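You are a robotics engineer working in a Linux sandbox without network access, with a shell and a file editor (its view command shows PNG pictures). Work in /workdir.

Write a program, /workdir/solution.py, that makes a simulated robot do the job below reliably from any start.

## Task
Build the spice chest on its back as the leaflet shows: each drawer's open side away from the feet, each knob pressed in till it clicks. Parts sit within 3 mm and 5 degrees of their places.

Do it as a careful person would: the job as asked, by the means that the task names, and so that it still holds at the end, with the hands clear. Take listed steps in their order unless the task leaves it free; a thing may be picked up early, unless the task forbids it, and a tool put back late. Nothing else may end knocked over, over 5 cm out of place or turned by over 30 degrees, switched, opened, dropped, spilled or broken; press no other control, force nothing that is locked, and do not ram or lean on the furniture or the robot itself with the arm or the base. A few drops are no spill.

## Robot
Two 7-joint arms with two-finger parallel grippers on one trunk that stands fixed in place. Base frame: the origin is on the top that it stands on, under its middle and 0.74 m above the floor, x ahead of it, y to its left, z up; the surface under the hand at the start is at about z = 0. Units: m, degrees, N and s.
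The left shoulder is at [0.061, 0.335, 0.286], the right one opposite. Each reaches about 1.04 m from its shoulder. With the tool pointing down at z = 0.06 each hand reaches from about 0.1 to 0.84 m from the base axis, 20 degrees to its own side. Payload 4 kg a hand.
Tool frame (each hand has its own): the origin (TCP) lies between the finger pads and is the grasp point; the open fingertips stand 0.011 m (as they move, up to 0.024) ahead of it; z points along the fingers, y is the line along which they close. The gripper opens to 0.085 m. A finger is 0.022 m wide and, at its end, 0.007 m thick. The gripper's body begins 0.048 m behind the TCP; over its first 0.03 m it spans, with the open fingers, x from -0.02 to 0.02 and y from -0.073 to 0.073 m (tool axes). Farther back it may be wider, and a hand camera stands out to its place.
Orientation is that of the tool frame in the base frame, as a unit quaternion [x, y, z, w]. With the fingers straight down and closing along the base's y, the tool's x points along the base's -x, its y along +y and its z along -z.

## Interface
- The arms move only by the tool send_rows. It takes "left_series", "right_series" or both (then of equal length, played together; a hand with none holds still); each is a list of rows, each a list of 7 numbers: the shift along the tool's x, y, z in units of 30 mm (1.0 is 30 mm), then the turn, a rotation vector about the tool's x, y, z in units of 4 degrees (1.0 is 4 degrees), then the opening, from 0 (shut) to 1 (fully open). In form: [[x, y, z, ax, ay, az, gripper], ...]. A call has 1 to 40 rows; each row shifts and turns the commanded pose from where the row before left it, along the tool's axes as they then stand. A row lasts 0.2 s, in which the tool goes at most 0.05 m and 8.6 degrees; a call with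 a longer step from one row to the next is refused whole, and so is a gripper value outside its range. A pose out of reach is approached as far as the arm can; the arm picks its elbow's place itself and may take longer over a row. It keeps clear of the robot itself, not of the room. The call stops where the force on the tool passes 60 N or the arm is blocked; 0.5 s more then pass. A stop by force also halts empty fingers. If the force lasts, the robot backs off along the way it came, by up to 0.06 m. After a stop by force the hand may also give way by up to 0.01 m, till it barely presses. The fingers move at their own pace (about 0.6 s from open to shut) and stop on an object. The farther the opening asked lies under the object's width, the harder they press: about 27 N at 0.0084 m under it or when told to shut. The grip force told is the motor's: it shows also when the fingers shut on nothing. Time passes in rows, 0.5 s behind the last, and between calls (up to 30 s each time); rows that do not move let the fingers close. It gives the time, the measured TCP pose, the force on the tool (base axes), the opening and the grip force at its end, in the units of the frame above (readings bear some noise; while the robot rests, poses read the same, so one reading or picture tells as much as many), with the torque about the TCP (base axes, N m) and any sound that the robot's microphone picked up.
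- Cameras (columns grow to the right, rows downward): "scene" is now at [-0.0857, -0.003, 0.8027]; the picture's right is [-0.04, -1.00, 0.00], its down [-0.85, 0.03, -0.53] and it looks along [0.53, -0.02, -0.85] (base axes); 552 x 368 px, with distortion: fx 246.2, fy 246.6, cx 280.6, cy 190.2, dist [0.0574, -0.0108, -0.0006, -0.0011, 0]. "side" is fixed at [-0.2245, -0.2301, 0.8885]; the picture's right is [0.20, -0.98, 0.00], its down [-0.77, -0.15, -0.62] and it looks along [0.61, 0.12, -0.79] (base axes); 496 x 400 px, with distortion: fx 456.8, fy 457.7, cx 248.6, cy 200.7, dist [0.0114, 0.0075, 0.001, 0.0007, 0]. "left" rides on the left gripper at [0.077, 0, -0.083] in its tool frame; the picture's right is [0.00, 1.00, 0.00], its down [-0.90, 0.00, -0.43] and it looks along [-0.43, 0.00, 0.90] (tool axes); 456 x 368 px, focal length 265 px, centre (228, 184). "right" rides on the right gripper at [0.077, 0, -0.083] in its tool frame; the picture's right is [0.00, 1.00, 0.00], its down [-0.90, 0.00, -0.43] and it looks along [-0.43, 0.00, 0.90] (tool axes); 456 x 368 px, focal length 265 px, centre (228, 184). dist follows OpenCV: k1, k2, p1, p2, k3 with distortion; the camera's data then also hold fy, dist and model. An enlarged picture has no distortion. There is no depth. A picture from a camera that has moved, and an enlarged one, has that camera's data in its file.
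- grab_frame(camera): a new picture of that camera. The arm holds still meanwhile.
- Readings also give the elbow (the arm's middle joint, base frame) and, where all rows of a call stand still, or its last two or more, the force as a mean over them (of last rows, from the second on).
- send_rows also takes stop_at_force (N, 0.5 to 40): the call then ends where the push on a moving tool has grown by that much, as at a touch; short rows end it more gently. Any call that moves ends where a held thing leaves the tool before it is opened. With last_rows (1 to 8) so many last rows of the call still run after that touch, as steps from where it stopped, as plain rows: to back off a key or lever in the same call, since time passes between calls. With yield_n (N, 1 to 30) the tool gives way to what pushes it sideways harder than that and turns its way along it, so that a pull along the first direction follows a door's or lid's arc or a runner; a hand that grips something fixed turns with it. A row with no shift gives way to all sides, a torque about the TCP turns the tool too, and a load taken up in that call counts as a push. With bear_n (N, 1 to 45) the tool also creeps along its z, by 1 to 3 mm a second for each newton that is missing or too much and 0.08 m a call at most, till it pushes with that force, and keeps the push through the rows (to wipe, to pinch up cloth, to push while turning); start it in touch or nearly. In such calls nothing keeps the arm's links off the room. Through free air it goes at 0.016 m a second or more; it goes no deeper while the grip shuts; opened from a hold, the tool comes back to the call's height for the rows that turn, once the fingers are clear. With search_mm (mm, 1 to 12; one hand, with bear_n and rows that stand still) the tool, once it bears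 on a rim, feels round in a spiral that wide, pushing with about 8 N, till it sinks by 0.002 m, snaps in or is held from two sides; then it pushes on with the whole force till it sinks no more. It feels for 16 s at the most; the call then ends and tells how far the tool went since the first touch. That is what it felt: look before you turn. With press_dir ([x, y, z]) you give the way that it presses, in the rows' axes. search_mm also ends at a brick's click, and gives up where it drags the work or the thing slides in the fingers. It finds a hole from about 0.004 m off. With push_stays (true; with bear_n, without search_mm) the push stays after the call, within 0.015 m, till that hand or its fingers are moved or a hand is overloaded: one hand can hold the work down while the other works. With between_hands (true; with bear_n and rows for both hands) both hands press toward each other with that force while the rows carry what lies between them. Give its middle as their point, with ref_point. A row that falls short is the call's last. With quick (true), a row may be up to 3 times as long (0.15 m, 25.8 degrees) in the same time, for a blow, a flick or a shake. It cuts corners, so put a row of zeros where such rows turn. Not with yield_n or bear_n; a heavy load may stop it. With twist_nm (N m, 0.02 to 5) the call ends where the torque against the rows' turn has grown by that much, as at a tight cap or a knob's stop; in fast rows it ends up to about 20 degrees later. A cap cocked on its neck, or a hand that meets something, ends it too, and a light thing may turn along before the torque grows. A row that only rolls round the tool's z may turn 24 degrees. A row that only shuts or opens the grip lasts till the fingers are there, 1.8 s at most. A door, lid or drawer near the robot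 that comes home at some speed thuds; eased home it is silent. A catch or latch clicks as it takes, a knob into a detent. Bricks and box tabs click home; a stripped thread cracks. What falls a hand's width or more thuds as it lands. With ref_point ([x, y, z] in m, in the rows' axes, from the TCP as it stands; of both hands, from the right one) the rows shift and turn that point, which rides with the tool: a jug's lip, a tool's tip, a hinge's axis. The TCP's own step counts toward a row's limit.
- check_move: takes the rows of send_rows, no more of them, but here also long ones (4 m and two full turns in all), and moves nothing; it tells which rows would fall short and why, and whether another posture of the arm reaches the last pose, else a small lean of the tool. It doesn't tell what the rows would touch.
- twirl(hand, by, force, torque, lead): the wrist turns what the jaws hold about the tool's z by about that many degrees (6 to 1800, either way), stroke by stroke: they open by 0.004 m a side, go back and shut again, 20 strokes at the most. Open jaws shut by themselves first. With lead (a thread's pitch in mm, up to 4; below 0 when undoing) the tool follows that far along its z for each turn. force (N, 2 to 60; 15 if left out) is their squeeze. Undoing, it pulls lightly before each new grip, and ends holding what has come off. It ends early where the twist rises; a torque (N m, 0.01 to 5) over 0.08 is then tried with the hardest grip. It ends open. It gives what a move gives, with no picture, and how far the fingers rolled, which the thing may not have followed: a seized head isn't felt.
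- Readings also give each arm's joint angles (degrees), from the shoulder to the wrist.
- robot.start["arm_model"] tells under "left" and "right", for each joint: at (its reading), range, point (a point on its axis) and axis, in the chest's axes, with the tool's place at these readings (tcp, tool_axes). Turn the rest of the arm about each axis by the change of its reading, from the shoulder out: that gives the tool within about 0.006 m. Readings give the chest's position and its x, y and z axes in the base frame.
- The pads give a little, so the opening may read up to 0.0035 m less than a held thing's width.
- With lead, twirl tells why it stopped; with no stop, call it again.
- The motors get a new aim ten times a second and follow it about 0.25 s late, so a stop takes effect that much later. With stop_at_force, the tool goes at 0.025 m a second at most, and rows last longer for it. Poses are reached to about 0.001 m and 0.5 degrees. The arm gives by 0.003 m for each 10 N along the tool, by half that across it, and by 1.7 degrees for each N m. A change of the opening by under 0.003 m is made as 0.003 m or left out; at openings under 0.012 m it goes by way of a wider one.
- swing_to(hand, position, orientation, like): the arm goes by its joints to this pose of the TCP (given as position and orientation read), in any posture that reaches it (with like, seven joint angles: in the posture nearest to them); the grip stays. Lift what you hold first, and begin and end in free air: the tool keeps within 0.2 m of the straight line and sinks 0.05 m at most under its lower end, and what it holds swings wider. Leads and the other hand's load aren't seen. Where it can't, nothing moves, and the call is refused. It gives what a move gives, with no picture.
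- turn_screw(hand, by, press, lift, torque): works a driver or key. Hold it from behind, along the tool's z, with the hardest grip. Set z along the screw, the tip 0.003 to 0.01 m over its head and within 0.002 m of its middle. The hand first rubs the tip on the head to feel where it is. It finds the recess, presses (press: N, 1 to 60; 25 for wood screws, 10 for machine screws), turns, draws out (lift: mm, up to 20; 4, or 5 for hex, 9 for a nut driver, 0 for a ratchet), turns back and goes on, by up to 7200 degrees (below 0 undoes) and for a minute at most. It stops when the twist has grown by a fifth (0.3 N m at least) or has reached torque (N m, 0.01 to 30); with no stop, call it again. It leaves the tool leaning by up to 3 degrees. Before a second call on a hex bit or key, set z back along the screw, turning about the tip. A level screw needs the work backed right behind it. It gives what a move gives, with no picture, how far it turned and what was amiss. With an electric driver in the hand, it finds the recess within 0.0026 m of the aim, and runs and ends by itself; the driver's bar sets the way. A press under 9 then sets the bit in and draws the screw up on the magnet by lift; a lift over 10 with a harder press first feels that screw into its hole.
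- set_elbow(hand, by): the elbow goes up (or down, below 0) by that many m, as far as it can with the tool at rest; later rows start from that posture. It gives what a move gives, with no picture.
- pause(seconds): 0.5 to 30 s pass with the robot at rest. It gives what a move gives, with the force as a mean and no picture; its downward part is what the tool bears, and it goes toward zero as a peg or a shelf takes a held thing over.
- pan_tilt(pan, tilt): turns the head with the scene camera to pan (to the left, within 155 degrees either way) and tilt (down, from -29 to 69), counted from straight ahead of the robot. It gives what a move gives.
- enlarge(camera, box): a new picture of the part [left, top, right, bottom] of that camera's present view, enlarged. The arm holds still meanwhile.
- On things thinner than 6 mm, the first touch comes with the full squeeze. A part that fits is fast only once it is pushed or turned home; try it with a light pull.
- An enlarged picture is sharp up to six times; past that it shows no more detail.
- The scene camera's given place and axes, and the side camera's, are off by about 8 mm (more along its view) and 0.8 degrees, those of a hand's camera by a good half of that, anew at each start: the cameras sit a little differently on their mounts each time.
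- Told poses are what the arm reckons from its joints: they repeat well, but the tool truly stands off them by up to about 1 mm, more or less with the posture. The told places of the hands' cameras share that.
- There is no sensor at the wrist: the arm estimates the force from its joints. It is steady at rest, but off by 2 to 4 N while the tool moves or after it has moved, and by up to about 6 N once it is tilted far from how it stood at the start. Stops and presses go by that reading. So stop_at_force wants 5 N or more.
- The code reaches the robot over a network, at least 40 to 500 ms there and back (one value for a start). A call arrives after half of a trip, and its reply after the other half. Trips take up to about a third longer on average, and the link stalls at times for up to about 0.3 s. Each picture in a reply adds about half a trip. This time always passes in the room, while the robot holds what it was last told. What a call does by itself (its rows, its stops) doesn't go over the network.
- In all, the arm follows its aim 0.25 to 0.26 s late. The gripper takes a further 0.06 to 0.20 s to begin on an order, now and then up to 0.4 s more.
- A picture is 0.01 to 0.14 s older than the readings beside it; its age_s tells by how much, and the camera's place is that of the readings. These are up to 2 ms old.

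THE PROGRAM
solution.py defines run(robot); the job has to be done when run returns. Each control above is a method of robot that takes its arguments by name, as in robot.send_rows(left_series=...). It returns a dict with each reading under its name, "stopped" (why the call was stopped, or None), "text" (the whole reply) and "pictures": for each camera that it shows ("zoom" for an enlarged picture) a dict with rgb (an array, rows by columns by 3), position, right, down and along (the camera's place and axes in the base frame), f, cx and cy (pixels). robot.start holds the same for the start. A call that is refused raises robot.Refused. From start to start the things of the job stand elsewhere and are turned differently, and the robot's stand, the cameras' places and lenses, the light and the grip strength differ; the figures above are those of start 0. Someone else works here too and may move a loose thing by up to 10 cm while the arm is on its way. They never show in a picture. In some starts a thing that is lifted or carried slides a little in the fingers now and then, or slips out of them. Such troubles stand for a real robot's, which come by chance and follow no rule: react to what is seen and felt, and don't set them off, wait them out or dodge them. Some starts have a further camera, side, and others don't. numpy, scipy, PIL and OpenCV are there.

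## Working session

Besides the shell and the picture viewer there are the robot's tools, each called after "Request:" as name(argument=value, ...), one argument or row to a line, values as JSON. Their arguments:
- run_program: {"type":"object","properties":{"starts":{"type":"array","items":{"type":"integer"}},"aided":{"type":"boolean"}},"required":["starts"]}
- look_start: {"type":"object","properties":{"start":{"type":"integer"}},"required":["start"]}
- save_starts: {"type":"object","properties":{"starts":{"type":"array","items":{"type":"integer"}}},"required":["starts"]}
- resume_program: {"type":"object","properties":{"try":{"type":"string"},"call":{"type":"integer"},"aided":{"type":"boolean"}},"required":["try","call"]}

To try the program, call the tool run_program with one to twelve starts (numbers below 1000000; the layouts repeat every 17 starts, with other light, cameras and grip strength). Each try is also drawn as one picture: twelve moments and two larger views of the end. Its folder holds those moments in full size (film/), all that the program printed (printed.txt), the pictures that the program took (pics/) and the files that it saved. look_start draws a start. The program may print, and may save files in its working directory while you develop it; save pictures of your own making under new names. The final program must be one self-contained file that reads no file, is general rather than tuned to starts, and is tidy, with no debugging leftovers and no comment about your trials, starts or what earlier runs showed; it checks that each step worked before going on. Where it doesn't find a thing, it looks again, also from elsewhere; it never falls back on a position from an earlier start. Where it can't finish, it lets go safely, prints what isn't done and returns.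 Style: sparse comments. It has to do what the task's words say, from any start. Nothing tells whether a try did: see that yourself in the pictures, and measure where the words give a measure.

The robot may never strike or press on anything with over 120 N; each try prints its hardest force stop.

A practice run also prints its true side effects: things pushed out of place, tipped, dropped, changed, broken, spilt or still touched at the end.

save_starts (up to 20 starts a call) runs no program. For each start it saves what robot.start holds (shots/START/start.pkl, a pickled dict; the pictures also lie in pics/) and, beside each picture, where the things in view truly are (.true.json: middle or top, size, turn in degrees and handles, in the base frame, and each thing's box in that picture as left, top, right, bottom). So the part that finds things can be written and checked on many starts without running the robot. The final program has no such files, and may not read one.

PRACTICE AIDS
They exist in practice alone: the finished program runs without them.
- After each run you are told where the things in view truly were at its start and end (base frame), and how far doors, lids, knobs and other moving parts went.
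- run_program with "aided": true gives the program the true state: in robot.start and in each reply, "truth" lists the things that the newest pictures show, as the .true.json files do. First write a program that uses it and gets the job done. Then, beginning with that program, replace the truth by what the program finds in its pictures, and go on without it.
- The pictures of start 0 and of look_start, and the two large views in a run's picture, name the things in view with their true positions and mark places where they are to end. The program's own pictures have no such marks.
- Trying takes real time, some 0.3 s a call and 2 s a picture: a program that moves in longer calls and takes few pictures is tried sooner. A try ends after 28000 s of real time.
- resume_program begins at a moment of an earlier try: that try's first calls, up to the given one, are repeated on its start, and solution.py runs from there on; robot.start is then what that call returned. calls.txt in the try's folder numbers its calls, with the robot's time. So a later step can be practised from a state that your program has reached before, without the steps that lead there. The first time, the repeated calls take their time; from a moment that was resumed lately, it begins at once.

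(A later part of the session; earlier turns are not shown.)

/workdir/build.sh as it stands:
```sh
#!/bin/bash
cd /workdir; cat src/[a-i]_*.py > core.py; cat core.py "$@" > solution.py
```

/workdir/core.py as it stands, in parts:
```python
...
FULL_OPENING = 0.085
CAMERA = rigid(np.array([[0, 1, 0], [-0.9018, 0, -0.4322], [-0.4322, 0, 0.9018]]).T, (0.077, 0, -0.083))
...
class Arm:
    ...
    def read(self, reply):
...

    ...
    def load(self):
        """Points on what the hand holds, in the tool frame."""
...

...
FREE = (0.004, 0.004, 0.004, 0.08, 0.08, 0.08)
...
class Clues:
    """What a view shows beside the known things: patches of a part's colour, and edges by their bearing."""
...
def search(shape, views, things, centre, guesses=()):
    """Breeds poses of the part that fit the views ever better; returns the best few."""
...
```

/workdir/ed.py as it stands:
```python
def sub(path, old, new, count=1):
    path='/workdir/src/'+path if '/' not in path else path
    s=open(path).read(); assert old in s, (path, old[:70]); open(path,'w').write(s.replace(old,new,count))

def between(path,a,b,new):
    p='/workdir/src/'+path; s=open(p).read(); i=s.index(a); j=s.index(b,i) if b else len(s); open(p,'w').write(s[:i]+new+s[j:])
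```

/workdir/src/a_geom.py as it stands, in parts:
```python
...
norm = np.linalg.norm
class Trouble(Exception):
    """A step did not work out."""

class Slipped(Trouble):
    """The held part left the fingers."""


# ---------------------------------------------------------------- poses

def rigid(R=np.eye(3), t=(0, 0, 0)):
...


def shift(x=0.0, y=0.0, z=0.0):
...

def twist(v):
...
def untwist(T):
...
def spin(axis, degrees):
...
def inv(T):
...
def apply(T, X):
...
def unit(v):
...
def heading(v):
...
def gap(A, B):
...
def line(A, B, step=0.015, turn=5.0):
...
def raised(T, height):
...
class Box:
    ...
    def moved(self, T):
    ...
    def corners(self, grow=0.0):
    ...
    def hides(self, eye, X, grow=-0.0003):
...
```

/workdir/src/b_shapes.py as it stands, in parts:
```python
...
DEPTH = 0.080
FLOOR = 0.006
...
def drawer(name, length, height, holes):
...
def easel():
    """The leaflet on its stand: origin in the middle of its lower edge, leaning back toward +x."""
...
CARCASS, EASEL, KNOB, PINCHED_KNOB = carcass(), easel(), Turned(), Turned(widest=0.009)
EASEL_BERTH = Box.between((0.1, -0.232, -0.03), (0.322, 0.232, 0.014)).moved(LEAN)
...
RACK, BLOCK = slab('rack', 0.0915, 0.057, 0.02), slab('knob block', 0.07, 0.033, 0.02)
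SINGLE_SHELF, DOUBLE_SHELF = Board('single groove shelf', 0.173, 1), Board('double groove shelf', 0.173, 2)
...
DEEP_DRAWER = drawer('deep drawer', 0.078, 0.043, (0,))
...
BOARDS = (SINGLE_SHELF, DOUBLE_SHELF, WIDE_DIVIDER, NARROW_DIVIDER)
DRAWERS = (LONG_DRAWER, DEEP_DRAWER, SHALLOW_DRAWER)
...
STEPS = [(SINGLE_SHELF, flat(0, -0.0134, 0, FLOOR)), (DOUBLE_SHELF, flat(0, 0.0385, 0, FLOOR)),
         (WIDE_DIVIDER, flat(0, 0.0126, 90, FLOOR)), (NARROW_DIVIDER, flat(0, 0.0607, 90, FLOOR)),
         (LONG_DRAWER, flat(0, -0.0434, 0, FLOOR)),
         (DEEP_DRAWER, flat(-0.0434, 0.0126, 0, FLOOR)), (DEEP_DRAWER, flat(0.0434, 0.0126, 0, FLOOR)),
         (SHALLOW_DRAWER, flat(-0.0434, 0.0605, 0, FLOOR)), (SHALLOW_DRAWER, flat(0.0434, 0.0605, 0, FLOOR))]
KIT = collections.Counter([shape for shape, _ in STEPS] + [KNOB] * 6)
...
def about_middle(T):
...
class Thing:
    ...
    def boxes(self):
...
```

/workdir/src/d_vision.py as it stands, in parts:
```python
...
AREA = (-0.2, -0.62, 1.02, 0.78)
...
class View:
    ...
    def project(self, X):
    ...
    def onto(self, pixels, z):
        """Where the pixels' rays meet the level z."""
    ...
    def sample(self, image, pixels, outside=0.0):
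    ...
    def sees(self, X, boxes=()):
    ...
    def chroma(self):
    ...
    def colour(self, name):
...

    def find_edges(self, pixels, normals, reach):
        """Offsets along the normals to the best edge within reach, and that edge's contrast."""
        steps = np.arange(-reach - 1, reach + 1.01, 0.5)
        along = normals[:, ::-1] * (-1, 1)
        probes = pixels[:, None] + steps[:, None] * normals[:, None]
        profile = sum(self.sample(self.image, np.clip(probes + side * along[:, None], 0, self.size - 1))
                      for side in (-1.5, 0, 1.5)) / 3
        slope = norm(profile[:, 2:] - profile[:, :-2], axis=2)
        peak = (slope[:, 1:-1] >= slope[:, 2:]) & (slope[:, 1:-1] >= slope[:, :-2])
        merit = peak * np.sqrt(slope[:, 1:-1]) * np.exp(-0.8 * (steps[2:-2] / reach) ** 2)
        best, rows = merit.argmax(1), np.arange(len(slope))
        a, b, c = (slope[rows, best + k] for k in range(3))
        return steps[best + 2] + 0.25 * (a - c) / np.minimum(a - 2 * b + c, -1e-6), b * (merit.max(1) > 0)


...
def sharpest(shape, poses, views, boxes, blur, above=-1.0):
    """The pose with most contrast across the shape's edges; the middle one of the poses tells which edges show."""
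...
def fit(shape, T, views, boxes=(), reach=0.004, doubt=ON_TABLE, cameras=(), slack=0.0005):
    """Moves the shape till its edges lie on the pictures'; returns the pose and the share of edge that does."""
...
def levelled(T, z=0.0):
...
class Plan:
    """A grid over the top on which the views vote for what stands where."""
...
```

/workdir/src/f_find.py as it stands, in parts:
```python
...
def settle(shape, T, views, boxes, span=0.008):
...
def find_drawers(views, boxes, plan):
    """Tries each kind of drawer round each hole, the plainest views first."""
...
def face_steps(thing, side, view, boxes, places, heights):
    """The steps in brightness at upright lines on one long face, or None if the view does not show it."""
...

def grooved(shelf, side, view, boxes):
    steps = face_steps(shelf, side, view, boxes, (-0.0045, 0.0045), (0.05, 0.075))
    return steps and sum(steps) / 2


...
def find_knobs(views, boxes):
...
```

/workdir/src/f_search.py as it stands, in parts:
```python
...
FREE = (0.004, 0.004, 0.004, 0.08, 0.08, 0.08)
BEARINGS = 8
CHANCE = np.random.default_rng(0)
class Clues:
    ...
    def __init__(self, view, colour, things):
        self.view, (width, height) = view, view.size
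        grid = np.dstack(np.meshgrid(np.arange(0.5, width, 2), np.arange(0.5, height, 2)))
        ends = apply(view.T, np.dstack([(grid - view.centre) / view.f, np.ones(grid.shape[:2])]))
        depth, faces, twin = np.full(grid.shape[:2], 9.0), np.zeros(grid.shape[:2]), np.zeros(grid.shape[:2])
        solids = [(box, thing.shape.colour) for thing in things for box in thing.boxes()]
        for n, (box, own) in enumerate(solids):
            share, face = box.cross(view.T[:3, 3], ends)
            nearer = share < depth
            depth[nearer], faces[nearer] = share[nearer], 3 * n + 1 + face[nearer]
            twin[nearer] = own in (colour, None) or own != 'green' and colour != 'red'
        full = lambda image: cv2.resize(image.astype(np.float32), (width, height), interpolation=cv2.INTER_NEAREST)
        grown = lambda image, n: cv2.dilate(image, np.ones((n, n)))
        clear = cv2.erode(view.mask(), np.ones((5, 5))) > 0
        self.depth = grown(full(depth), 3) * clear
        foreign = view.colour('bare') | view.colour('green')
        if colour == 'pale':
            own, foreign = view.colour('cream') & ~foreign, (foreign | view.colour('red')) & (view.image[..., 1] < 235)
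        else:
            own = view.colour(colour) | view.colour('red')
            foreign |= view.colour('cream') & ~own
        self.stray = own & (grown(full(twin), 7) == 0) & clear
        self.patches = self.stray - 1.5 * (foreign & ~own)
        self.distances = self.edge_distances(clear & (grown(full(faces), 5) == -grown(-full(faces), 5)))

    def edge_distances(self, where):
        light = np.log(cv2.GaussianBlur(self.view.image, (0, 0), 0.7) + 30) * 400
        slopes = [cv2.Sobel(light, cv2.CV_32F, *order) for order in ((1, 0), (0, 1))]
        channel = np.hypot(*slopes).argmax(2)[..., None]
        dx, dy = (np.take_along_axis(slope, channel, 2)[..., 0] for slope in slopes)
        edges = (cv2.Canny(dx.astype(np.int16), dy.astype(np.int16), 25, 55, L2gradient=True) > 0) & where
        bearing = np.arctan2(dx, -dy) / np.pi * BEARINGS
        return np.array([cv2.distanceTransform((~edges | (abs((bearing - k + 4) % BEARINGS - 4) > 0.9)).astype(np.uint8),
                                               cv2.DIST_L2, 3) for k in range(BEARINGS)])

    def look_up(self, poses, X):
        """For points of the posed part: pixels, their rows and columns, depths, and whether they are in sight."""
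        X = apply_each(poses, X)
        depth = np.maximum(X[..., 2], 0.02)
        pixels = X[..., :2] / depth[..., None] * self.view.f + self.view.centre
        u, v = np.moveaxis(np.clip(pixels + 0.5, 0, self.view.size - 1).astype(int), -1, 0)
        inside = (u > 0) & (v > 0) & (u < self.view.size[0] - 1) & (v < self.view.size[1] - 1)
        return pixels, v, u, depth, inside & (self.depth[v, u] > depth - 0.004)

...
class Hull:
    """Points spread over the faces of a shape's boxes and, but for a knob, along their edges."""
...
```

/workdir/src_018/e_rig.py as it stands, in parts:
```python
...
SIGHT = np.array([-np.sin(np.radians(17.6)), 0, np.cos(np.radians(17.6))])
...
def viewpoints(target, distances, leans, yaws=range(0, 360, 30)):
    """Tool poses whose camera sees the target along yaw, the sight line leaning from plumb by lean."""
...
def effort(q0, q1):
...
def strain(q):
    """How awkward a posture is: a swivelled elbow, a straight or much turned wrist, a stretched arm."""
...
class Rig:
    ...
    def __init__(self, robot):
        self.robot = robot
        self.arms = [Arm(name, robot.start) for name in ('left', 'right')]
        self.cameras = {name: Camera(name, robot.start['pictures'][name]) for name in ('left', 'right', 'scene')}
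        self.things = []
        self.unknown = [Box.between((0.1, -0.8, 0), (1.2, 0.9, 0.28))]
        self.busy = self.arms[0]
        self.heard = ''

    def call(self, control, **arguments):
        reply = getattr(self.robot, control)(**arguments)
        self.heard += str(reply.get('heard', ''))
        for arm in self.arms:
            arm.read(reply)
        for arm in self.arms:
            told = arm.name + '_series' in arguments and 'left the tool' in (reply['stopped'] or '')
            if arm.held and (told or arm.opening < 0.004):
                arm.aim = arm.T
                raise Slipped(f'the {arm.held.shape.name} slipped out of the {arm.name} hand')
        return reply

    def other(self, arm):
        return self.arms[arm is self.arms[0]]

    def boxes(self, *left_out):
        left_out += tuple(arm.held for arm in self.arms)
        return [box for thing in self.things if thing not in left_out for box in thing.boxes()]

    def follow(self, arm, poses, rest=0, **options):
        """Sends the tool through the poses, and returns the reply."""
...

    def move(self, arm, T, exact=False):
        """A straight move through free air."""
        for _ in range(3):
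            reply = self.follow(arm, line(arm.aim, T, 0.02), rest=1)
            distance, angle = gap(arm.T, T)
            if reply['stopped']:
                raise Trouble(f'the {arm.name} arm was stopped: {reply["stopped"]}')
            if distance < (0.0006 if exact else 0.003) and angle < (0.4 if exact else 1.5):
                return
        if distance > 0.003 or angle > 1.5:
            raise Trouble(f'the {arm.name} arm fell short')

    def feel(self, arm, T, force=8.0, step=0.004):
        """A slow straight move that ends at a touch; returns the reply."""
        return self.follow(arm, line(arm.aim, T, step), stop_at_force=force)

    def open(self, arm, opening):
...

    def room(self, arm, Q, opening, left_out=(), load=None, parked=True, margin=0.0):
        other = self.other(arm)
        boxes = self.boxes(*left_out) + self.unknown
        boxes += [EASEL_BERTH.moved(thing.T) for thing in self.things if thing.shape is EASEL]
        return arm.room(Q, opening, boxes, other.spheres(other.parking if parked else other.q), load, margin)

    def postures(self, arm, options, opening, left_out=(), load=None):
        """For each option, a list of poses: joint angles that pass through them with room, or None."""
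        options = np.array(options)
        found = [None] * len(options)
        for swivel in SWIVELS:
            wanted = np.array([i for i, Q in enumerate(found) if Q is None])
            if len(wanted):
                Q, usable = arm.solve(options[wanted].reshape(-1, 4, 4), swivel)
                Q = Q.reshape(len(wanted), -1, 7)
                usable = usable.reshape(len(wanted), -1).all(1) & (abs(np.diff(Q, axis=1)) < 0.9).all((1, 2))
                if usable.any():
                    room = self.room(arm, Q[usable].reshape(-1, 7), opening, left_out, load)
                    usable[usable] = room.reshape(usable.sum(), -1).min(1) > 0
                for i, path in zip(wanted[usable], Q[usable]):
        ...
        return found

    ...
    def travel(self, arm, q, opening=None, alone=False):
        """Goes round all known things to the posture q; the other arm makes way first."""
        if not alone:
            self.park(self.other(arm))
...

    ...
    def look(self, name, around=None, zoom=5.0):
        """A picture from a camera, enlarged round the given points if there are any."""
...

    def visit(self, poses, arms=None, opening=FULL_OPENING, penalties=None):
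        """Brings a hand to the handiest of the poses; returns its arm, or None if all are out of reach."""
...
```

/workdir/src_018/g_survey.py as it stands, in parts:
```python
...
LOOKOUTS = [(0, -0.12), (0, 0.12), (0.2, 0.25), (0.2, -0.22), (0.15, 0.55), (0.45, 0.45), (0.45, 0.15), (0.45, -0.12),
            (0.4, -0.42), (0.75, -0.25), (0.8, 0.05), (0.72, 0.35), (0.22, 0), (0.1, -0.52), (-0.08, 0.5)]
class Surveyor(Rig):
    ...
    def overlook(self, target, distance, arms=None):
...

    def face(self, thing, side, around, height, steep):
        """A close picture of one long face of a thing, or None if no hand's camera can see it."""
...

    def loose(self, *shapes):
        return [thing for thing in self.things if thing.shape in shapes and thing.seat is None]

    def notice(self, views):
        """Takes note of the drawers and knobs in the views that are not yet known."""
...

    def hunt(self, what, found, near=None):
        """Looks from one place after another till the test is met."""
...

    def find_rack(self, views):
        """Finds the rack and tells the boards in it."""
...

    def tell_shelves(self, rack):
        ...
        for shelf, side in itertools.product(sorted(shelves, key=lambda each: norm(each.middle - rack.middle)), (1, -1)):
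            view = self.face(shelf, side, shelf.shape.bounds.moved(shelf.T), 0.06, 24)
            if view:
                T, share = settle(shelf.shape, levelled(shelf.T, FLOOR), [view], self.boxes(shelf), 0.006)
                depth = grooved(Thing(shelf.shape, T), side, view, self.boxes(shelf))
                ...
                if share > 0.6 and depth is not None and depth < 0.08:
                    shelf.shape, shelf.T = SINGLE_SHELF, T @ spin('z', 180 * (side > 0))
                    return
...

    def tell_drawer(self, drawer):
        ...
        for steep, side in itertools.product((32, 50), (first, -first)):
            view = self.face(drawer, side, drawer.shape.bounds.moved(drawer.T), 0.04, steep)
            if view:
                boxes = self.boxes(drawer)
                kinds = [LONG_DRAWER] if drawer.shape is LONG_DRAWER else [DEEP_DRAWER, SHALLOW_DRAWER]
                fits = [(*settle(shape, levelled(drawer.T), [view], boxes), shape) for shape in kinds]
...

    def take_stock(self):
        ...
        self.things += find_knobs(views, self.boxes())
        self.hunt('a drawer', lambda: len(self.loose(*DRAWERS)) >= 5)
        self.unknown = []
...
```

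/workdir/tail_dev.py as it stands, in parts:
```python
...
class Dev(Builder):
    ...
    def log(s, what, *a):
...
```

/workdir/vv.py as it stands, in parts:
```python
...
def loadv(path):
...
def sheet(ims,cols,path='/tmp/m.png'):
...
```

View /tmp/m.png

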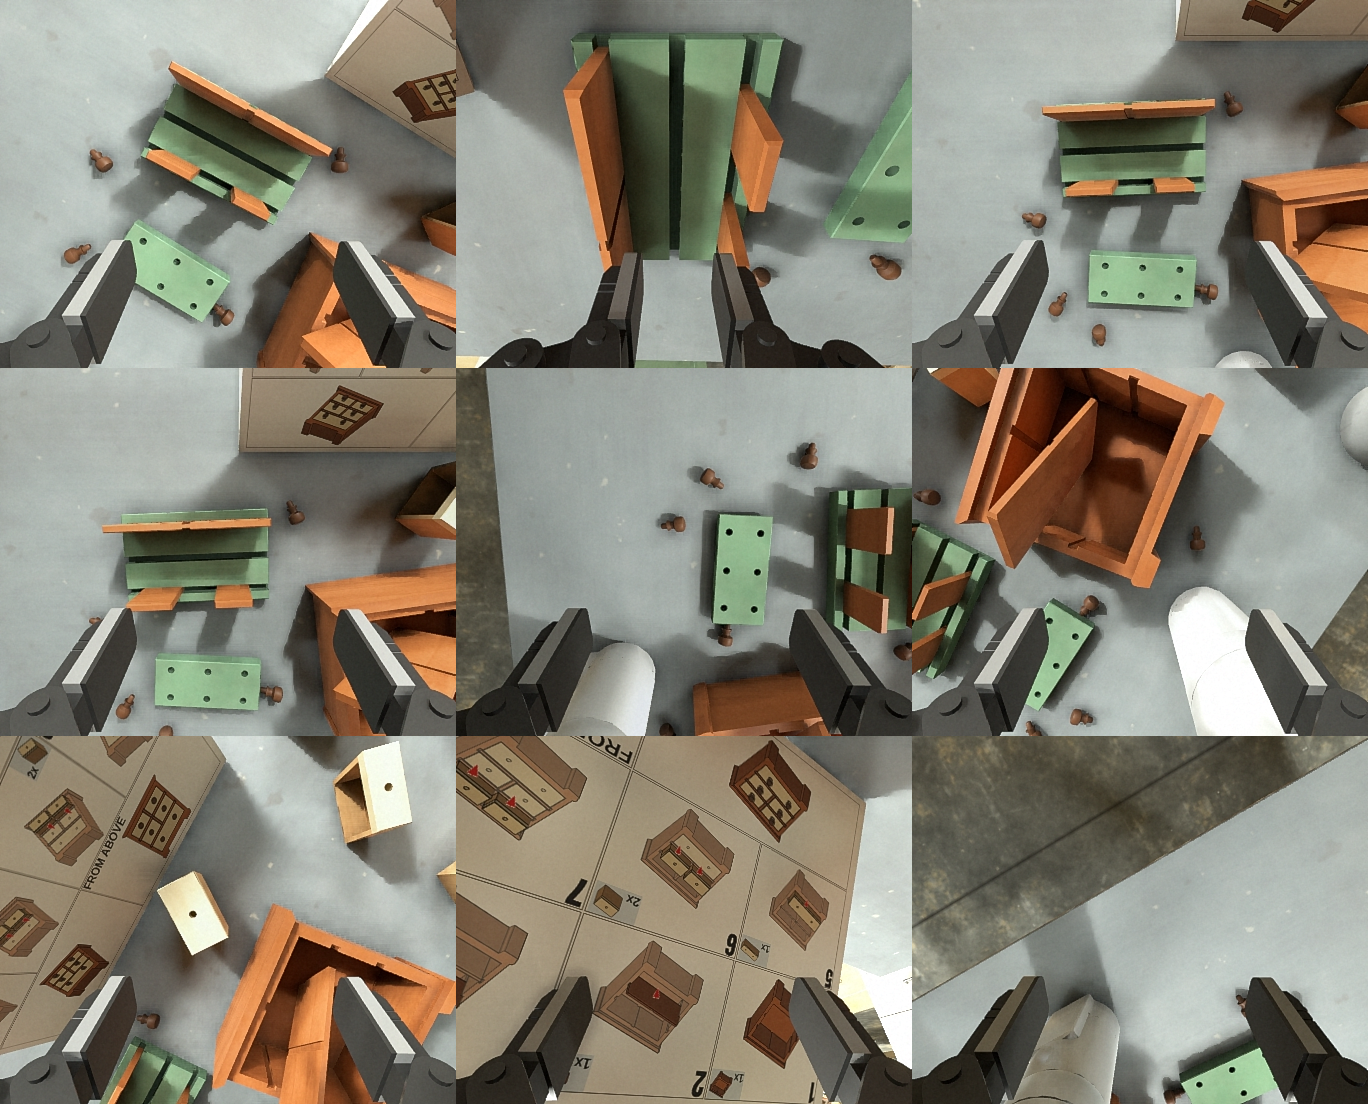

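```bash
cd /workdir && cat >> vv.py <<'E'
SH={s.name: s for s in (CARCASS, EASEL, KNOB, RACK, BLOCK) + BOARDS + DRAWERS}
def things_of(d):
    out=[]
    for n,T,seat in d['things']:
        t=Thing(SH[n],T); t.seat=seat; out.append(t)
    return out
def wire(im,v,shape,T,col=(0,255,255),k=1):
    for box in shape.boxes:
        c=v.project(box.moved(T).corners())
        for i in range(8):
            for j in (1,2,4):
                if not i&j: cv2.line(im,tuple((c[i]*k).round().astype(int)),tuple((c[i|j]*k).round().astype(int)),col,1)
    return im
def tell(shape,T):
    th=Thing(shape,T); return (th.middle*1000).round(0).tolist(), round(heading(T[:3,0])), round(np.degrees(np.arccos(np.clip(T[2,2],-1,1))))
E
cat > t_a.py <<'E'
from vv import *
np.set_printoptions(suppress=True,precision=1)
d,cams,views=loadv('runs/018_start3'); things=things_of(d)
c=np.array([.265,.225,.09])
vs=[v for v in views if v.tag>=72 and v.sees(np.array([[.293,.261,.091]]))[0]]
print([v.tag for v in vs]); vs=vs[:5]
for rep in range(3):
    t0=time.time(); poses,sc=search(SINGLE_SHELF,vs,things,c); print(round(time.time()-t0,1),sc,[tell(SINGLE_SHELF,T) for T in poses[:3]])
T,share=fit(SINGLE_SHELF,poses[0],vs,[b for t in things for b in t.boxes()],0.003,FREE,slack=0.001); print(tell(SINGLE_SHELF,T),share)
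ims=[wire(v.rgb.copy(),v,SINGLE_SHELF,T) for v in vs[:3]]
for v in vs[:3]:
    cl=Clues(v,'red',things); im=np.dstack([(cl.patches>0)*200,(cl.distances.min(0)==0)*255,(cl.patches<0)*90]).astype(np.uint8); ims.append(im)
sheet(ims,3)
E
OPENBLAS_NUM_THREADS=1 python t_a.py
```

```text
[78, 86, 88]
7.3 [381.  373.9 364.4 348.6 334.9 334.2] [([305.0, 261.0, 70.0], 103, 162), ([329.0, 219.0, 123.0], -80, 100), ([307.0, 241.0, 56.0], 95, 39)]
7.1 [377.4 371.8 349.2 344.1 319.4 288.1] [([339.0, 269.0, 93.0], 102, 89), ([331.0, 219.0, 121.0], -81, 90), ([333.0, 262.0, 38.0], 99, 77)]
7.6 [412.6 377.1 366.7 357.1 356.5 334.8] [([310.0, 263.0, 75.0], -77, 10), ([314.0, 263.0, 79.0], 103, 170), ([299.0, 262.0, 54.0], 105, 141)]
([309.0, 263.0, 75.0], -76, 10) 0.22064777327935223
```

View /tmp/m.png

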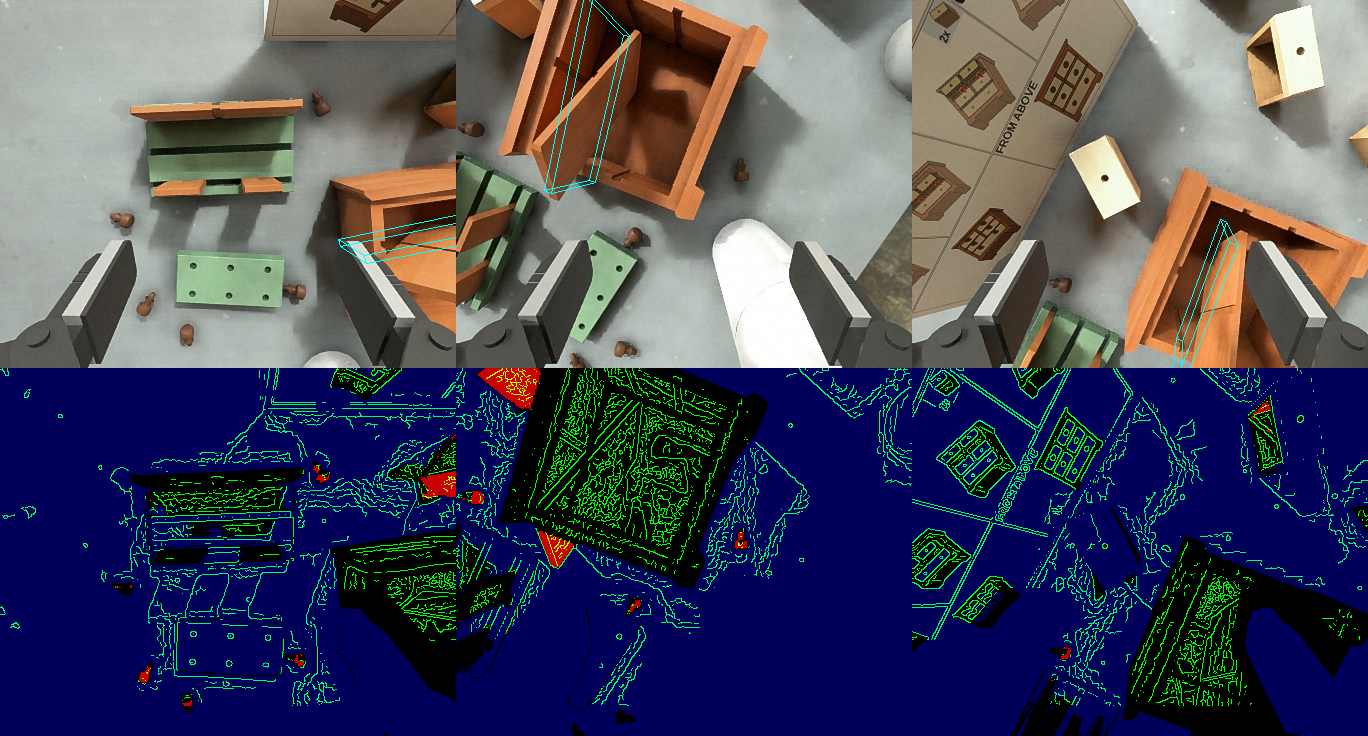

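```bash
cd /workdir && python - <<'E'
from ed import *
between('f_search.py',"    def edge_distances","    def look_up",'''    def edge_distances(self, where, bearing):
        """For each pixel, the distance to the next sharp, straight edge with this bearing."""
        along = np.array([np.cos(bearing), np.sin(bearing)])
        offsets = np.dstack(np.meshgrid(np.arange(-8, 9), np.arange(-8, 9)))
        u, v = offsets @ along, offsets @ (along[::-1] * (-1, 1))
        kernel = v * np.exp(-u ** 2 / 32 - v ** 2 / 1.0)
        step = norm(cv2.filter2D(self.view.image, -1, kernel / kernel[kernel > 0].sum()), axis=2)
        aside = lambda n: cv2.warpAffine(step, np.c_[np.eye(2), n * along[::-1] * (-1, 1)], step.shape[::-1])
        edges = (step >= aside(1)) & (step >= aside(-1)) & where
        edges &= step - np.minimum(aside(3), aside(-3)) > max(4.0, 4 * np.median(step))
        return cv2.distanceTransform((~edges).astype(np.uint8), cv2.DIST_L2, 3)

''')
sub('f_search.py',"""        self.distances = self.edge_distances(clear & (grown(full(faces), 5) == -grown(-full(faces), 5)))""","""        plain = clear & (grown(full(faces), 5) == -grown(-full(faces), 5))
        self.distances = np.array([self.edge_distances(plain, k * np.pi / BEARINGS) for k in range(BEARINGS)])""")
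sub('f_search.py',"BEARINGS = 8","BEARINGS = 16")
sub('f_search.py',"own in (colour, None) or own != 'green' and colour != 'red'","own != 'green'")
E
./build.sh tail_dev.py; OPENBLAS_NUM_THREADS=1 python t_a.py
```

```text
[78, 86, 88]
8.6 [253.9 240.4 238.7 238.1 189.8 182.8] [([293.0, 237.0, 119.0], 101, 99), ([316.0, 235.0, 87.0], 99, 89), ([300.0, 250.0, 103.0], 100, 127)]
8.9 [275.2 254.5 249.8 225.  195.8 186.6] [([319.0, 235.0, 97.0], 99, 75), ([329.0, 238.0, 58.0], 99, 49), ([291.0, 239.0, 127.0], -78, 90)]
8.9 [261.9 255.2 192.1 158.7 156.  140.8] [([318.0, 235.0, 97.0], 99, 75), ([291.0, 239.0, 127.0], 102, 89), ([291.0, 238.0, 131.0], 101, 95)]
([318.0, 236.0, 96.0], 99, 72) 0.45409429280397023
```

View /tmp/m.png

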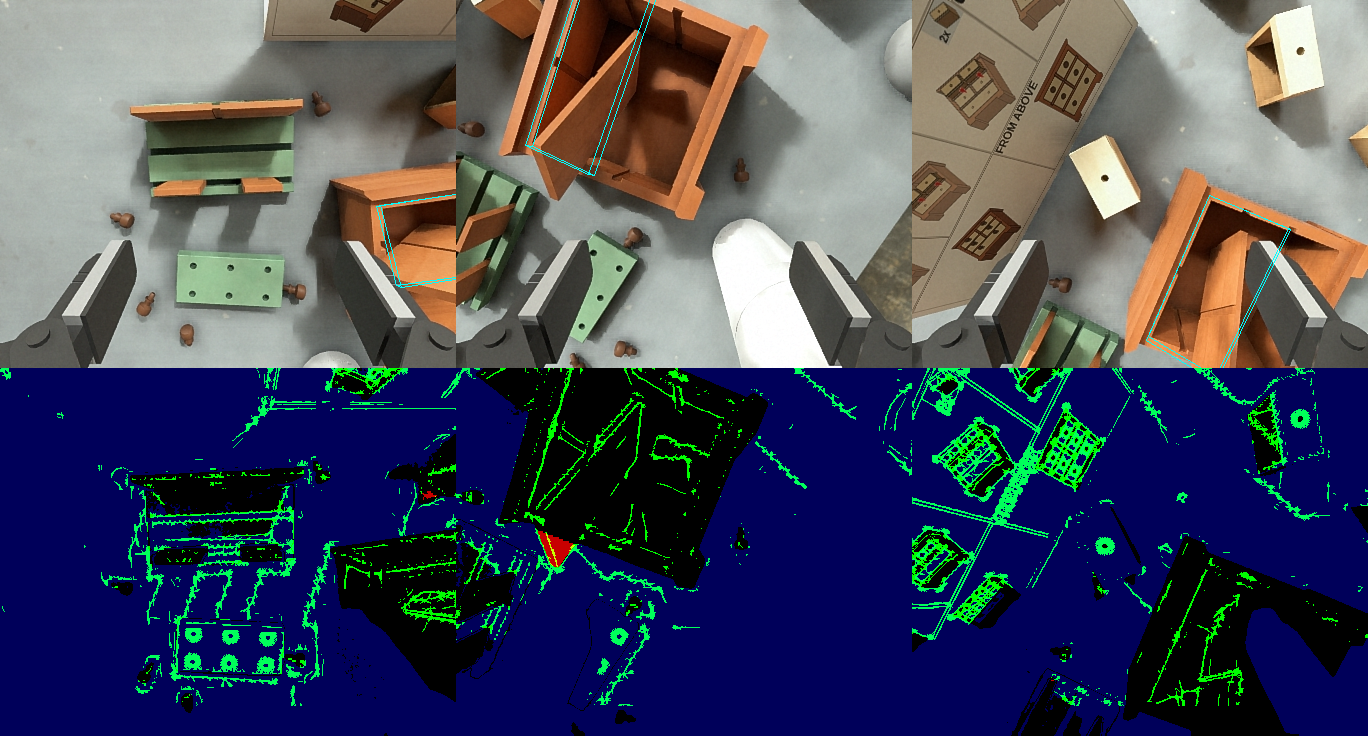

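```bash
cd /workdir && python - <<'E'
from ed import *
# ---- vision
sub('d_vision.py','''    def find_edges(self''','''    def empty(self):
        """Where the picture shows no wood."""
        return (self.colour('bare') | self.colour('green')) & (self.image[..., 1] < 235)

    def find_edges(self''')
between('f_search.py',"        foreign = view.colour('bare')","    def look_up",'''        own = view.colour('cream') if colour == 'pale' else view.colour(colour) | view.colour('red')
        foreign = view.colour('red' if colour == 'pale' else 'cream') & ~own | view.empty()
        self.stray = own & ~foreign & (grown(full(twin), 7) == 0) & clear
        self.patches = self.stray - 1.5 * foreign
        self.distances = self.edge_distances(clear & (grown(full(faces), 5) == -grown(-full(faces), 5)))

    def edge_distances(self, where):
        """For each bearing and pixel, the distance to the next sharp, straight edge that runs that way."""
        angles = np.arange(BEARINGS) * np.pi / BEARINGS
        normals = np.c_[-np.sin(angles), np.cos(angles)]
        offsets = np.dstack(np.meshgrid(np.arange(-8, 9), np.arange(-8, 9)))
        kernels = [(offsets @ n) * np.exp(-(offsets ** 2).sum(2) / 32 - (offsets @ n) ** 2) for n in normals]
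        steps = [norm(cv2.filter2D(self.view.image, -1, kernel / kernel[kernel > 0].sum()), axis=2) for kernel in kernels]
        strongest, distances = np.max(steps, axis=0), []
        for step, normal in zip(steps, normals):
            aside = {n: cv2.warpAffine(step, np.c_[np.eye(2), n * normal], step.shape[::-1]) for n in (-3, -1, 1, 3)}
            edges = where & (step >= np.maximum(aside[1], aside[-1])) & (step > 0.8 * strongest)
            edges &= step - np.minimum(aside[3], aside[-3]) > max(4.0, 4 * np.median(step))
            distances.append(cv2.distanceTransform((~edges).astype(np.uint8), cv2.DIST_L2, 3))
        return np.array(distances)

''')
open('src/f_search.py','a').write('''

def emptiness(shape, T, views, boxes):
    """The share of the posed part's faces at which the views show no wood, and how many views see it."""
    X, empty = apply(T, Hull(shape).points), []
    for view in views:
        empty += list(view.sample(view.empty().astype(np.float32), view.project(X)[None])[0][view.sees(X, boxes)])
    return np.mean(empty or 0), len(empty) / len(X)


def holed(shape, T, views, boxes):
    """Above 0 where the views show a drawer's holes at this pose, below 0 where they show a plain face."""
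    angle, votes = np.linspace(0, 2 * np.pi, 12, endpoint=False), 0
    for view, x in itertools.product(views, shape.holes):
        ring, disc = (apply(T, np.c_[x + r * np.cos(angle), r * np.sin(angle), np.full(12, DEPTH)]) for r in (0.011, 0.002))
        if unit(view.T[:3, 3] - disc[0]) @ T[:3, 2] > 0.25 and view.sees(ring, boxes).all():
            around, inside = (view.sample(view.chroma()[2], view.project(X)[None]) for X in (ring, disc))
            votes += 2 if np.percentile(around, 20) - np.percentile(inside, 20) > 0.18 else -1
    return votes


def likenesses(shape, T):
    """The poses in which the part's outline is the same."""
    turns = range(0, 360, 180 if shape.half[0] > 0.05 or shape in BOARDS else 90)
    return [T @ about_middle(spin('y', turn) @ spin('z', flip)) for turn in turns for flip in (0, 180)]


def upward(shape, T, views, boxes):
    """Of the poses that look alike, the one with a drawer's front in its place, and else the most upright one."""
    if shape is KNOB:
        return T @ spin('z', heading(T[2, :2]))
    return max(likenesses(shape, T), key=lambda each: holed(shape, each, views, boxes) + 0.4 * each[2, 2])


def roam(shape, T, views, boxes):
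    """Finds an upright thing that was pushed aside."""
    steps = np.arange(-0.11, 0.111, 0.01)
    found = [settle(shape, T, views, boxes, 0.012)]
    for yaw in (0, 8, -8, 16, -16, 24, -24, 32, -32):
        if found[-1][1] < 0.7:
            poses = np.array([shift(x, y) for x in steps for y in steps]) @ T @ spin('z', yaw)
            found.append(settle(shape, sharpest(shape, poses, views, boxes, 0.007), views, boxes, 0.012))
    return max(found, key=lambda each: each[1])
''')

# ---- rig
between('e_rig.py',"    def call(self","    def other(self",'''    def call(self, control, **arguments):
        reply = getattr(self.robot, control)(**arguments)
        self.heard += str(reply.get('heard', ''))
        for arm in self.arms:
            arm.read(reply)
        for arm in self.arms:
            if arm.held:
                arm.held.T = arm.T @ arm.hold
                told = arm.name + '_series' in arguments and 'left the tool' in (reply['stopped'] or '')
                if told or arm.opening < 0.004:
                    thing, arm.held, arm.aim = arm.held, None, arm.T
                    self.forget(thing)
                    raise Trouble(f'a {thing.shape.name} slipped out of the {arm.name} hand')
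        return reply

    def forget(self, thing):
        self.things.remove(thing)
        self.lost.append(thing)

''')
sub('e_rig.py',"        self.things = []\n","        self.things, self.lost = [], []\n")
between('a_geom.py',"class Slipped","# ---------------------------------------------------------------- poses","")
between('e_rig.py',"    def move(self","    def feel(self",'''    def move(self, arm, T):
        """A straight move through free air."""
        for _ in range(3):
            reply = self.follow(arm, line(arm.aim, T, 0.02), rest=1)
            distance, angle = gap(arm.T, T)
            if reply['stopped']:
                raise Trouble(f'the {arm.name} arm was stopped: {reply["stopped"]}')
            if distance < 0.002 and angle < 1:
                return
        if distance > 0.003 or angle > 1.5:
            raise Trouble(f'the {arm.name} arm fell short')

    def centre(self, arm, T, point):
        """Moves to T, and on by the arm's least steps till this point of the tool is as near its place as can be."""
        self.move(arm, T)
        for _ in range(5):
            turn = np.degrees(Rotation.from_matrix(T[:3, :3] @ arm.T[:3, :3].T).as_rotvec())
            miss = (apply(T, point) - apply(arm.T, point)) * (1, 1, 0)
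            turn, miss = np.sign(turn) * (abs(turn) > 0.38) * 0.5, np.sign(miss) * (abs(miss) > 0.00062) * 0.001
            if not turn.any() and not miss.any():
                break
            turned = twist(np.r_[0, 0, 0, np.radians(turn)])[:3, :3] @ arm.aim[:3, :3]
            self.follow(arm, [rigid(turned, arm.aim[:3, 3] + miss * (not turn.any()))], rest=1)
        self.log('near', _, (apply(T, point) - apply(arm.T, point)) * 1000, untwist(inv(T) @ arm.T)[3:] * 57)

    def sink(self, arm, z, force, step=0.004):
        """Lowers the tool to the height z, or till it touches."""
        return self.feel(arm, raised(arm.aim, z - arm.aim[2, 3]), force, step)

''')
between('e_rig.py',"    def room(self, arm","    def postures",'''    def room(self, arm, Q, opening, left_out=(), load=None, parked=True, margin=0.0):
        """The other arm counts as parked, if so asked, unless it holds something."""
        other = self.other(arm)
        boxes = self.boxes(*left_out) + self.unknown + (other.held.boxes() if other.held else [])
        boxes += [EASEL_BERTH.moved(thing.T) for thing in self.things if thing.shape is EASEL]
        spheres = other.spheres(other.parking if parked and not other.held else other.q)
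        return arm.room(Q, opening, boxes, spheres, load, margin)

''')
sub('e_rig.py','''        """Goes round all known things to the posture q; the other arm makes way first."""
        if not alone:''','''        """Goes round all known things to the posture q; the other arm makes way first, unless it holds something."""
        if not alone and not self.other(arm).held:''')
between('e_rig.py',"    def visit(self",None,'''    def vantages(self, poses, arms, opening):
        """The ways to bring a hand to one of the poses: the pose's index, the arm and its posture."""
        return [(i, arm, Q[0]) for arm in (arms or self.arms) if len(poses)
                for i, Q in enumerate(self.postures(arm, [[T] for T in poses], opening, load=arm.load())) if Q is not None]

    def toil(self, arm, q):
        return effort(arm.q, q) + 2 * strain(q) + (arm is not self.busy)

    def visit(self, poses, arms=None, opening=FULL_OPENING, penalties=None):
        """Brings a hand to the handiest of the poses; returns its arm, or None if all are out of reach."""
        penalties = np.zeros(len(poses)) if penalties is None else penalties
        choices = sorted(self.vantages(poses, arms, opening), key=lambda way: self.toil(*way[1:]) + penalties[way[0]])
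        for _, arm, q in choices[:1]:
            self.travel(arm, q, None if arm.held else opening)
            return arm
''')

# ---- survey
between('g_survey.py',"    def face(self","    def loose(self",'''    def face(self, thing, sides, height, steep, distance=0.23, arms=None):
        """Brings a hand's camera before a long face of an upright thing; returns its arm, or None."""
        shape, yaw = thing.shape, heading(thing.T[:3, 0])
        boxes, poses, penalties = self.boxes(thing), [], []
        for holder in self.arms:
            if holder.held:
                boxes += [Box(shift(*sphere[:3]), [0.75 * sphere[3]] * 3) for sphere in holder.spheres(holder.q, False)]
        for side, lean, turn in itertools.product(sides, (steep, steep - 10, steep + 15, 8 - steep), range(-45, 46, 15)):
            probes = apply(thing.T, [(x * min(shape.half[0], 0.03), side * shape.half[1], height) for x in (-1, 1)])
            T = viewpoints(probes.mean(0), [distance], [lean], [yaw - 90 * side * np.sign(lean) + turn])[0]
            if not any(box.hides(apply(T, CAMERA[:3, 3]), probes).any() for box in boxes):
                poses.append(T)
                penalties.append(abs(turn) / 20 + (lean != steep))
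        return self.visit(poses, arms, penalties=penalties)

    def close_up(self, arm, thing):
        return self.look(arm.name, thing.shape.bounds.moved(thing.T).corners(0.012))

''')
sub('g_survey.py','''            view = self.face(shelf, side, shelf.shape.bounds.moved(shelf.T), 0.06, 24)
            if view:
''','''            arm = self.face(shelf, [side], 0.06, 24)
            if arm:
                view = self.close_up(arm, shelf)
''')
sub('g_survey.py','''            view = self.face(drawer, side, drawer.shape.bounds.moved(drawer.T), 0.04, steep)
            if view:
                boxes = self.boxes(drawer)
''','''            arm = self.face(drawer, [side], 0.04, steep)
            if arm:
                view, boxes = self.close_up(arm, drawer), self.boxes(drawer)
''')
sub('g_survey.py',"shelf.shape, shelf.T = SINGLE_SHELF, T @ spin('z', 180 * (side > 0))","shelf.shape, shelf.T, shelf.known = SINGLE_SHELF, T @ spin('z', 180 * (side > 0)), True")
sub('f_find.py','''def grooved(shelf, side, view, boxes):
    steps = face_steps(shelf, side, view, boxes, (-0.0045, 0.0045), (0.05, 0.075))''','''def grooved(shelf, side, view, boxes, heights=(0.05, 0.075)):
    steps = face_steps(shelf, side, view, boxes, (-0.0045, 0.0045), heights)''')
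between('g_survey.py',"    def hunt(self","    def find_rack",'''    def missing(self, shape):
        return KIT[shape] > sum(thing.shape is shape for thing in self.things)

    def surround(self, centre):
        """Pictures of a place from five sides that lie far apart."""
        target = np.r_[centre[:2], 0.05]
        poses = viewpoints(target, [0.31], (0, 22, -22, 40, -35))
        poses = [T for T in poses if not any(box.hides(apply(T, CAMERA[:3, 3]), target) for box in self.easel.boxes())]
        ways, sights = self.vantages(poses, None, FULL_OPENING), np.array([T[:3, :3] @ SIGHT for T in poses])
        apart, views = 1 + 3 * (-sights[:, 2] - 1), []
        for _ in range(5 * bool(ways)):
            i, arm, q = max(ways, key=lambda way: 9 * apart[way[0]] - self.toil(*way[1:]))
            self.travel(arm, q, FULL_OPENING)
            views.append(self.look(arm.name))
            apart = np.minimum(apart if len(views) > 1 else 0.8, norm(sights - sights[i], axis=1))
        return views

    def place_chest(self, T):
        self.chest.T = T
        for thing in self.things:
            if thing.seat is not None:
                thing.T = T @ thing.seat

    def retrace(self, thing, views):
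        """Measures a known thing anew, and forgets a part that is gone."""
        shape, boxes = thing.shape, self.boxes(thing)
        if shape is CARCASS:
            boxes = self.boxes(thing, *[part for part in self.things if part.seat is not None])
        if emptiness(shape, thing.T, views, boxes)[1] < 0.6:
            return
        if shape in (RACK, BLOCK):
            boards = [board for board in self.loose(*BOARDS) if shape is RACK and not board.fallen
                      and RACK.bounds.moved(thing.T).distance(board.T[:3, 3]) < 0]
            T, share = roam(shape, thing.T, views, self.boxes(thing, *boards))
            for each in boards + [thing] if share > 0.5 else ():
                each.T = T @ inv(thing.T) @ each.T
        elif shape is CARCASS:
            T, share = roam(shape, levelled(thing.T), views, boxes)
            self.place_chest(T if share > 0.5 else thing.T)
        else:
            T, share = (fit(shape, thing.T, views, boxes, 0.004, FREE, slack=0.001) if thing.fallen
                        else settle(shape, thing.T, views, boxes, 0.012))
            thing.T = T if share > 0.5 else thing.T
            if emptiness(shape, thing.T, views, boxes)[0] > 0.12 or share < 0.25:
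                self.forget(thing)
        self.log('retrace', shape.name, share, thing in self.things)

    def seek(self, shape, views, centre):
        """Searches the views for a part that may have fallen in any way."""
        boxes = self.boxes()
        seats = [self.chest.T @ seat for each, seat in STEPS if each is shape]
        guesses = [raised(T, z) for T in seats for z in (0, 0.03, 0.06) if norm(T[:2, 3] - centre[:2]) < 0.1]
        poses, scores = search(shape, views, self.things, centre, guesses)
        doubt = FREE[:5] + (0.001,) if shape is KNOB else FREE
        fits = [fit(shape, upward(shape, T, views, boxes), views, boxes, 0.003, doubt, slack=0.001) for T in poses[:3]]
        T, share = max(fits, key=lambda each: each[1])
        empty, seen = emptiness(shape, T, views, boxes)
        self.log('seek', shape, T, share, empty, seen, scores)
        if share > 0.55 and empty < 0.12 and seen > 0.3:
            thing = Thing(shape, T)
            if shape is not KNOB and not thing.fallen:
                thing.T = levelled(T, FLOOR * (T[2, 3] > FLOOR / 2))
            self.things.append(thing)

    def review(self, centre, shape):
        """Looks at a place from all round for a part, and brings what is known of the things there up to date."""
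        views = self.surround(centre)
        near = [thing for thing in self.things if thing.seat is None and thing is not self.easel
                and thing.shape.bounds.moved(thing.T).distance(np.r_[centre[:2], 0.01]) < 0.15]
        self.log('review', centre, shape.name)
        for thing in sorted(near, key=lambda each: -each.shape.half.prod() - (each.shape is RACK)):
            if thing.shape is KNOB:
                self.forget(thing)
            else:
                self.retrace(thing, views)
        self.things += find_drawers(views, self.boxes(), Plan(cell=0.002)) if any(map(self.missing, DRAWERS)) else []
        for each in sorted({shape} | {thing.shape for thing in near}, key=lambda each: -norm(each.half)):
            if each is not KNOB and self.missing(each):
                self.seek(each, views, centre)
        self.things += find_knobs(views, self.boxes())
        if shape is KNOB and self.missing(KNOB):
            self.seek(KNOB, views, centre)
        self.lost = [thing for thing in self.lost if self.missing(thing.shape) and not any(
            other.shape is thing.shape and norm(other.middle - thing.middle) < 0.01 for other in self.things)]

    def strays(self, view, shape):
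        """The places of patches in the part's colour that nothing known accounts for."""
        _, _, stats, centres = cv2.connectedComponentsWithStats(Clues(view, shape.colour, self.things).stray.astype(np.uint8))
        spots = view.onto(centres, 0.02)
        areas = stats[:, 4] * (norm(spots - view.T[:3, 3], axis=1) / view.f) ** 2 / (4 * shape.half[0] * shape.half[2])
        plausible = (areas > 0.15) & (areas < 3) & (spots[:, :2] > AREA[:2]).all(1) & (spots[:, :2] < AREA[2:]).all(1)
        return list(spots[plausible])

    def hunt(self, shape, found):
        """Looks from one place after another till the test is met, first where such a part was last seen."""
        trail = [thing.middle for thing in self.lost[::-1] if thing.shape is shape]
        spots = sorted(LOOKOUTS, key=lambda spot: norm(spot - trail[0][:2])) if trail else LOOKOUTS
        leads, searched = trail[:2], []
        for spot in spots + [None]:
            for lead in leads:
                if not found() and all(norm((lead - other)[:2]) > 0.06 for other in searched):
                    self.review(lead, shape)
                    searched.append(lead)
            if found():
                return
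            views = self.overlook((*spot, 0), 0.36) if spot else []
            self.notice(views)
            leads = [lead for view in views if trail and not found() for lead in self.strays(view, shape)]
        raise Trouble(f'a {shape.name} is not to be found')

''')
sub('g_survey.py',"self.hunt('a drawer', lambda","self.hunt(DEEP_DRAWER, lambda")
E
```

```text
(no output)
```

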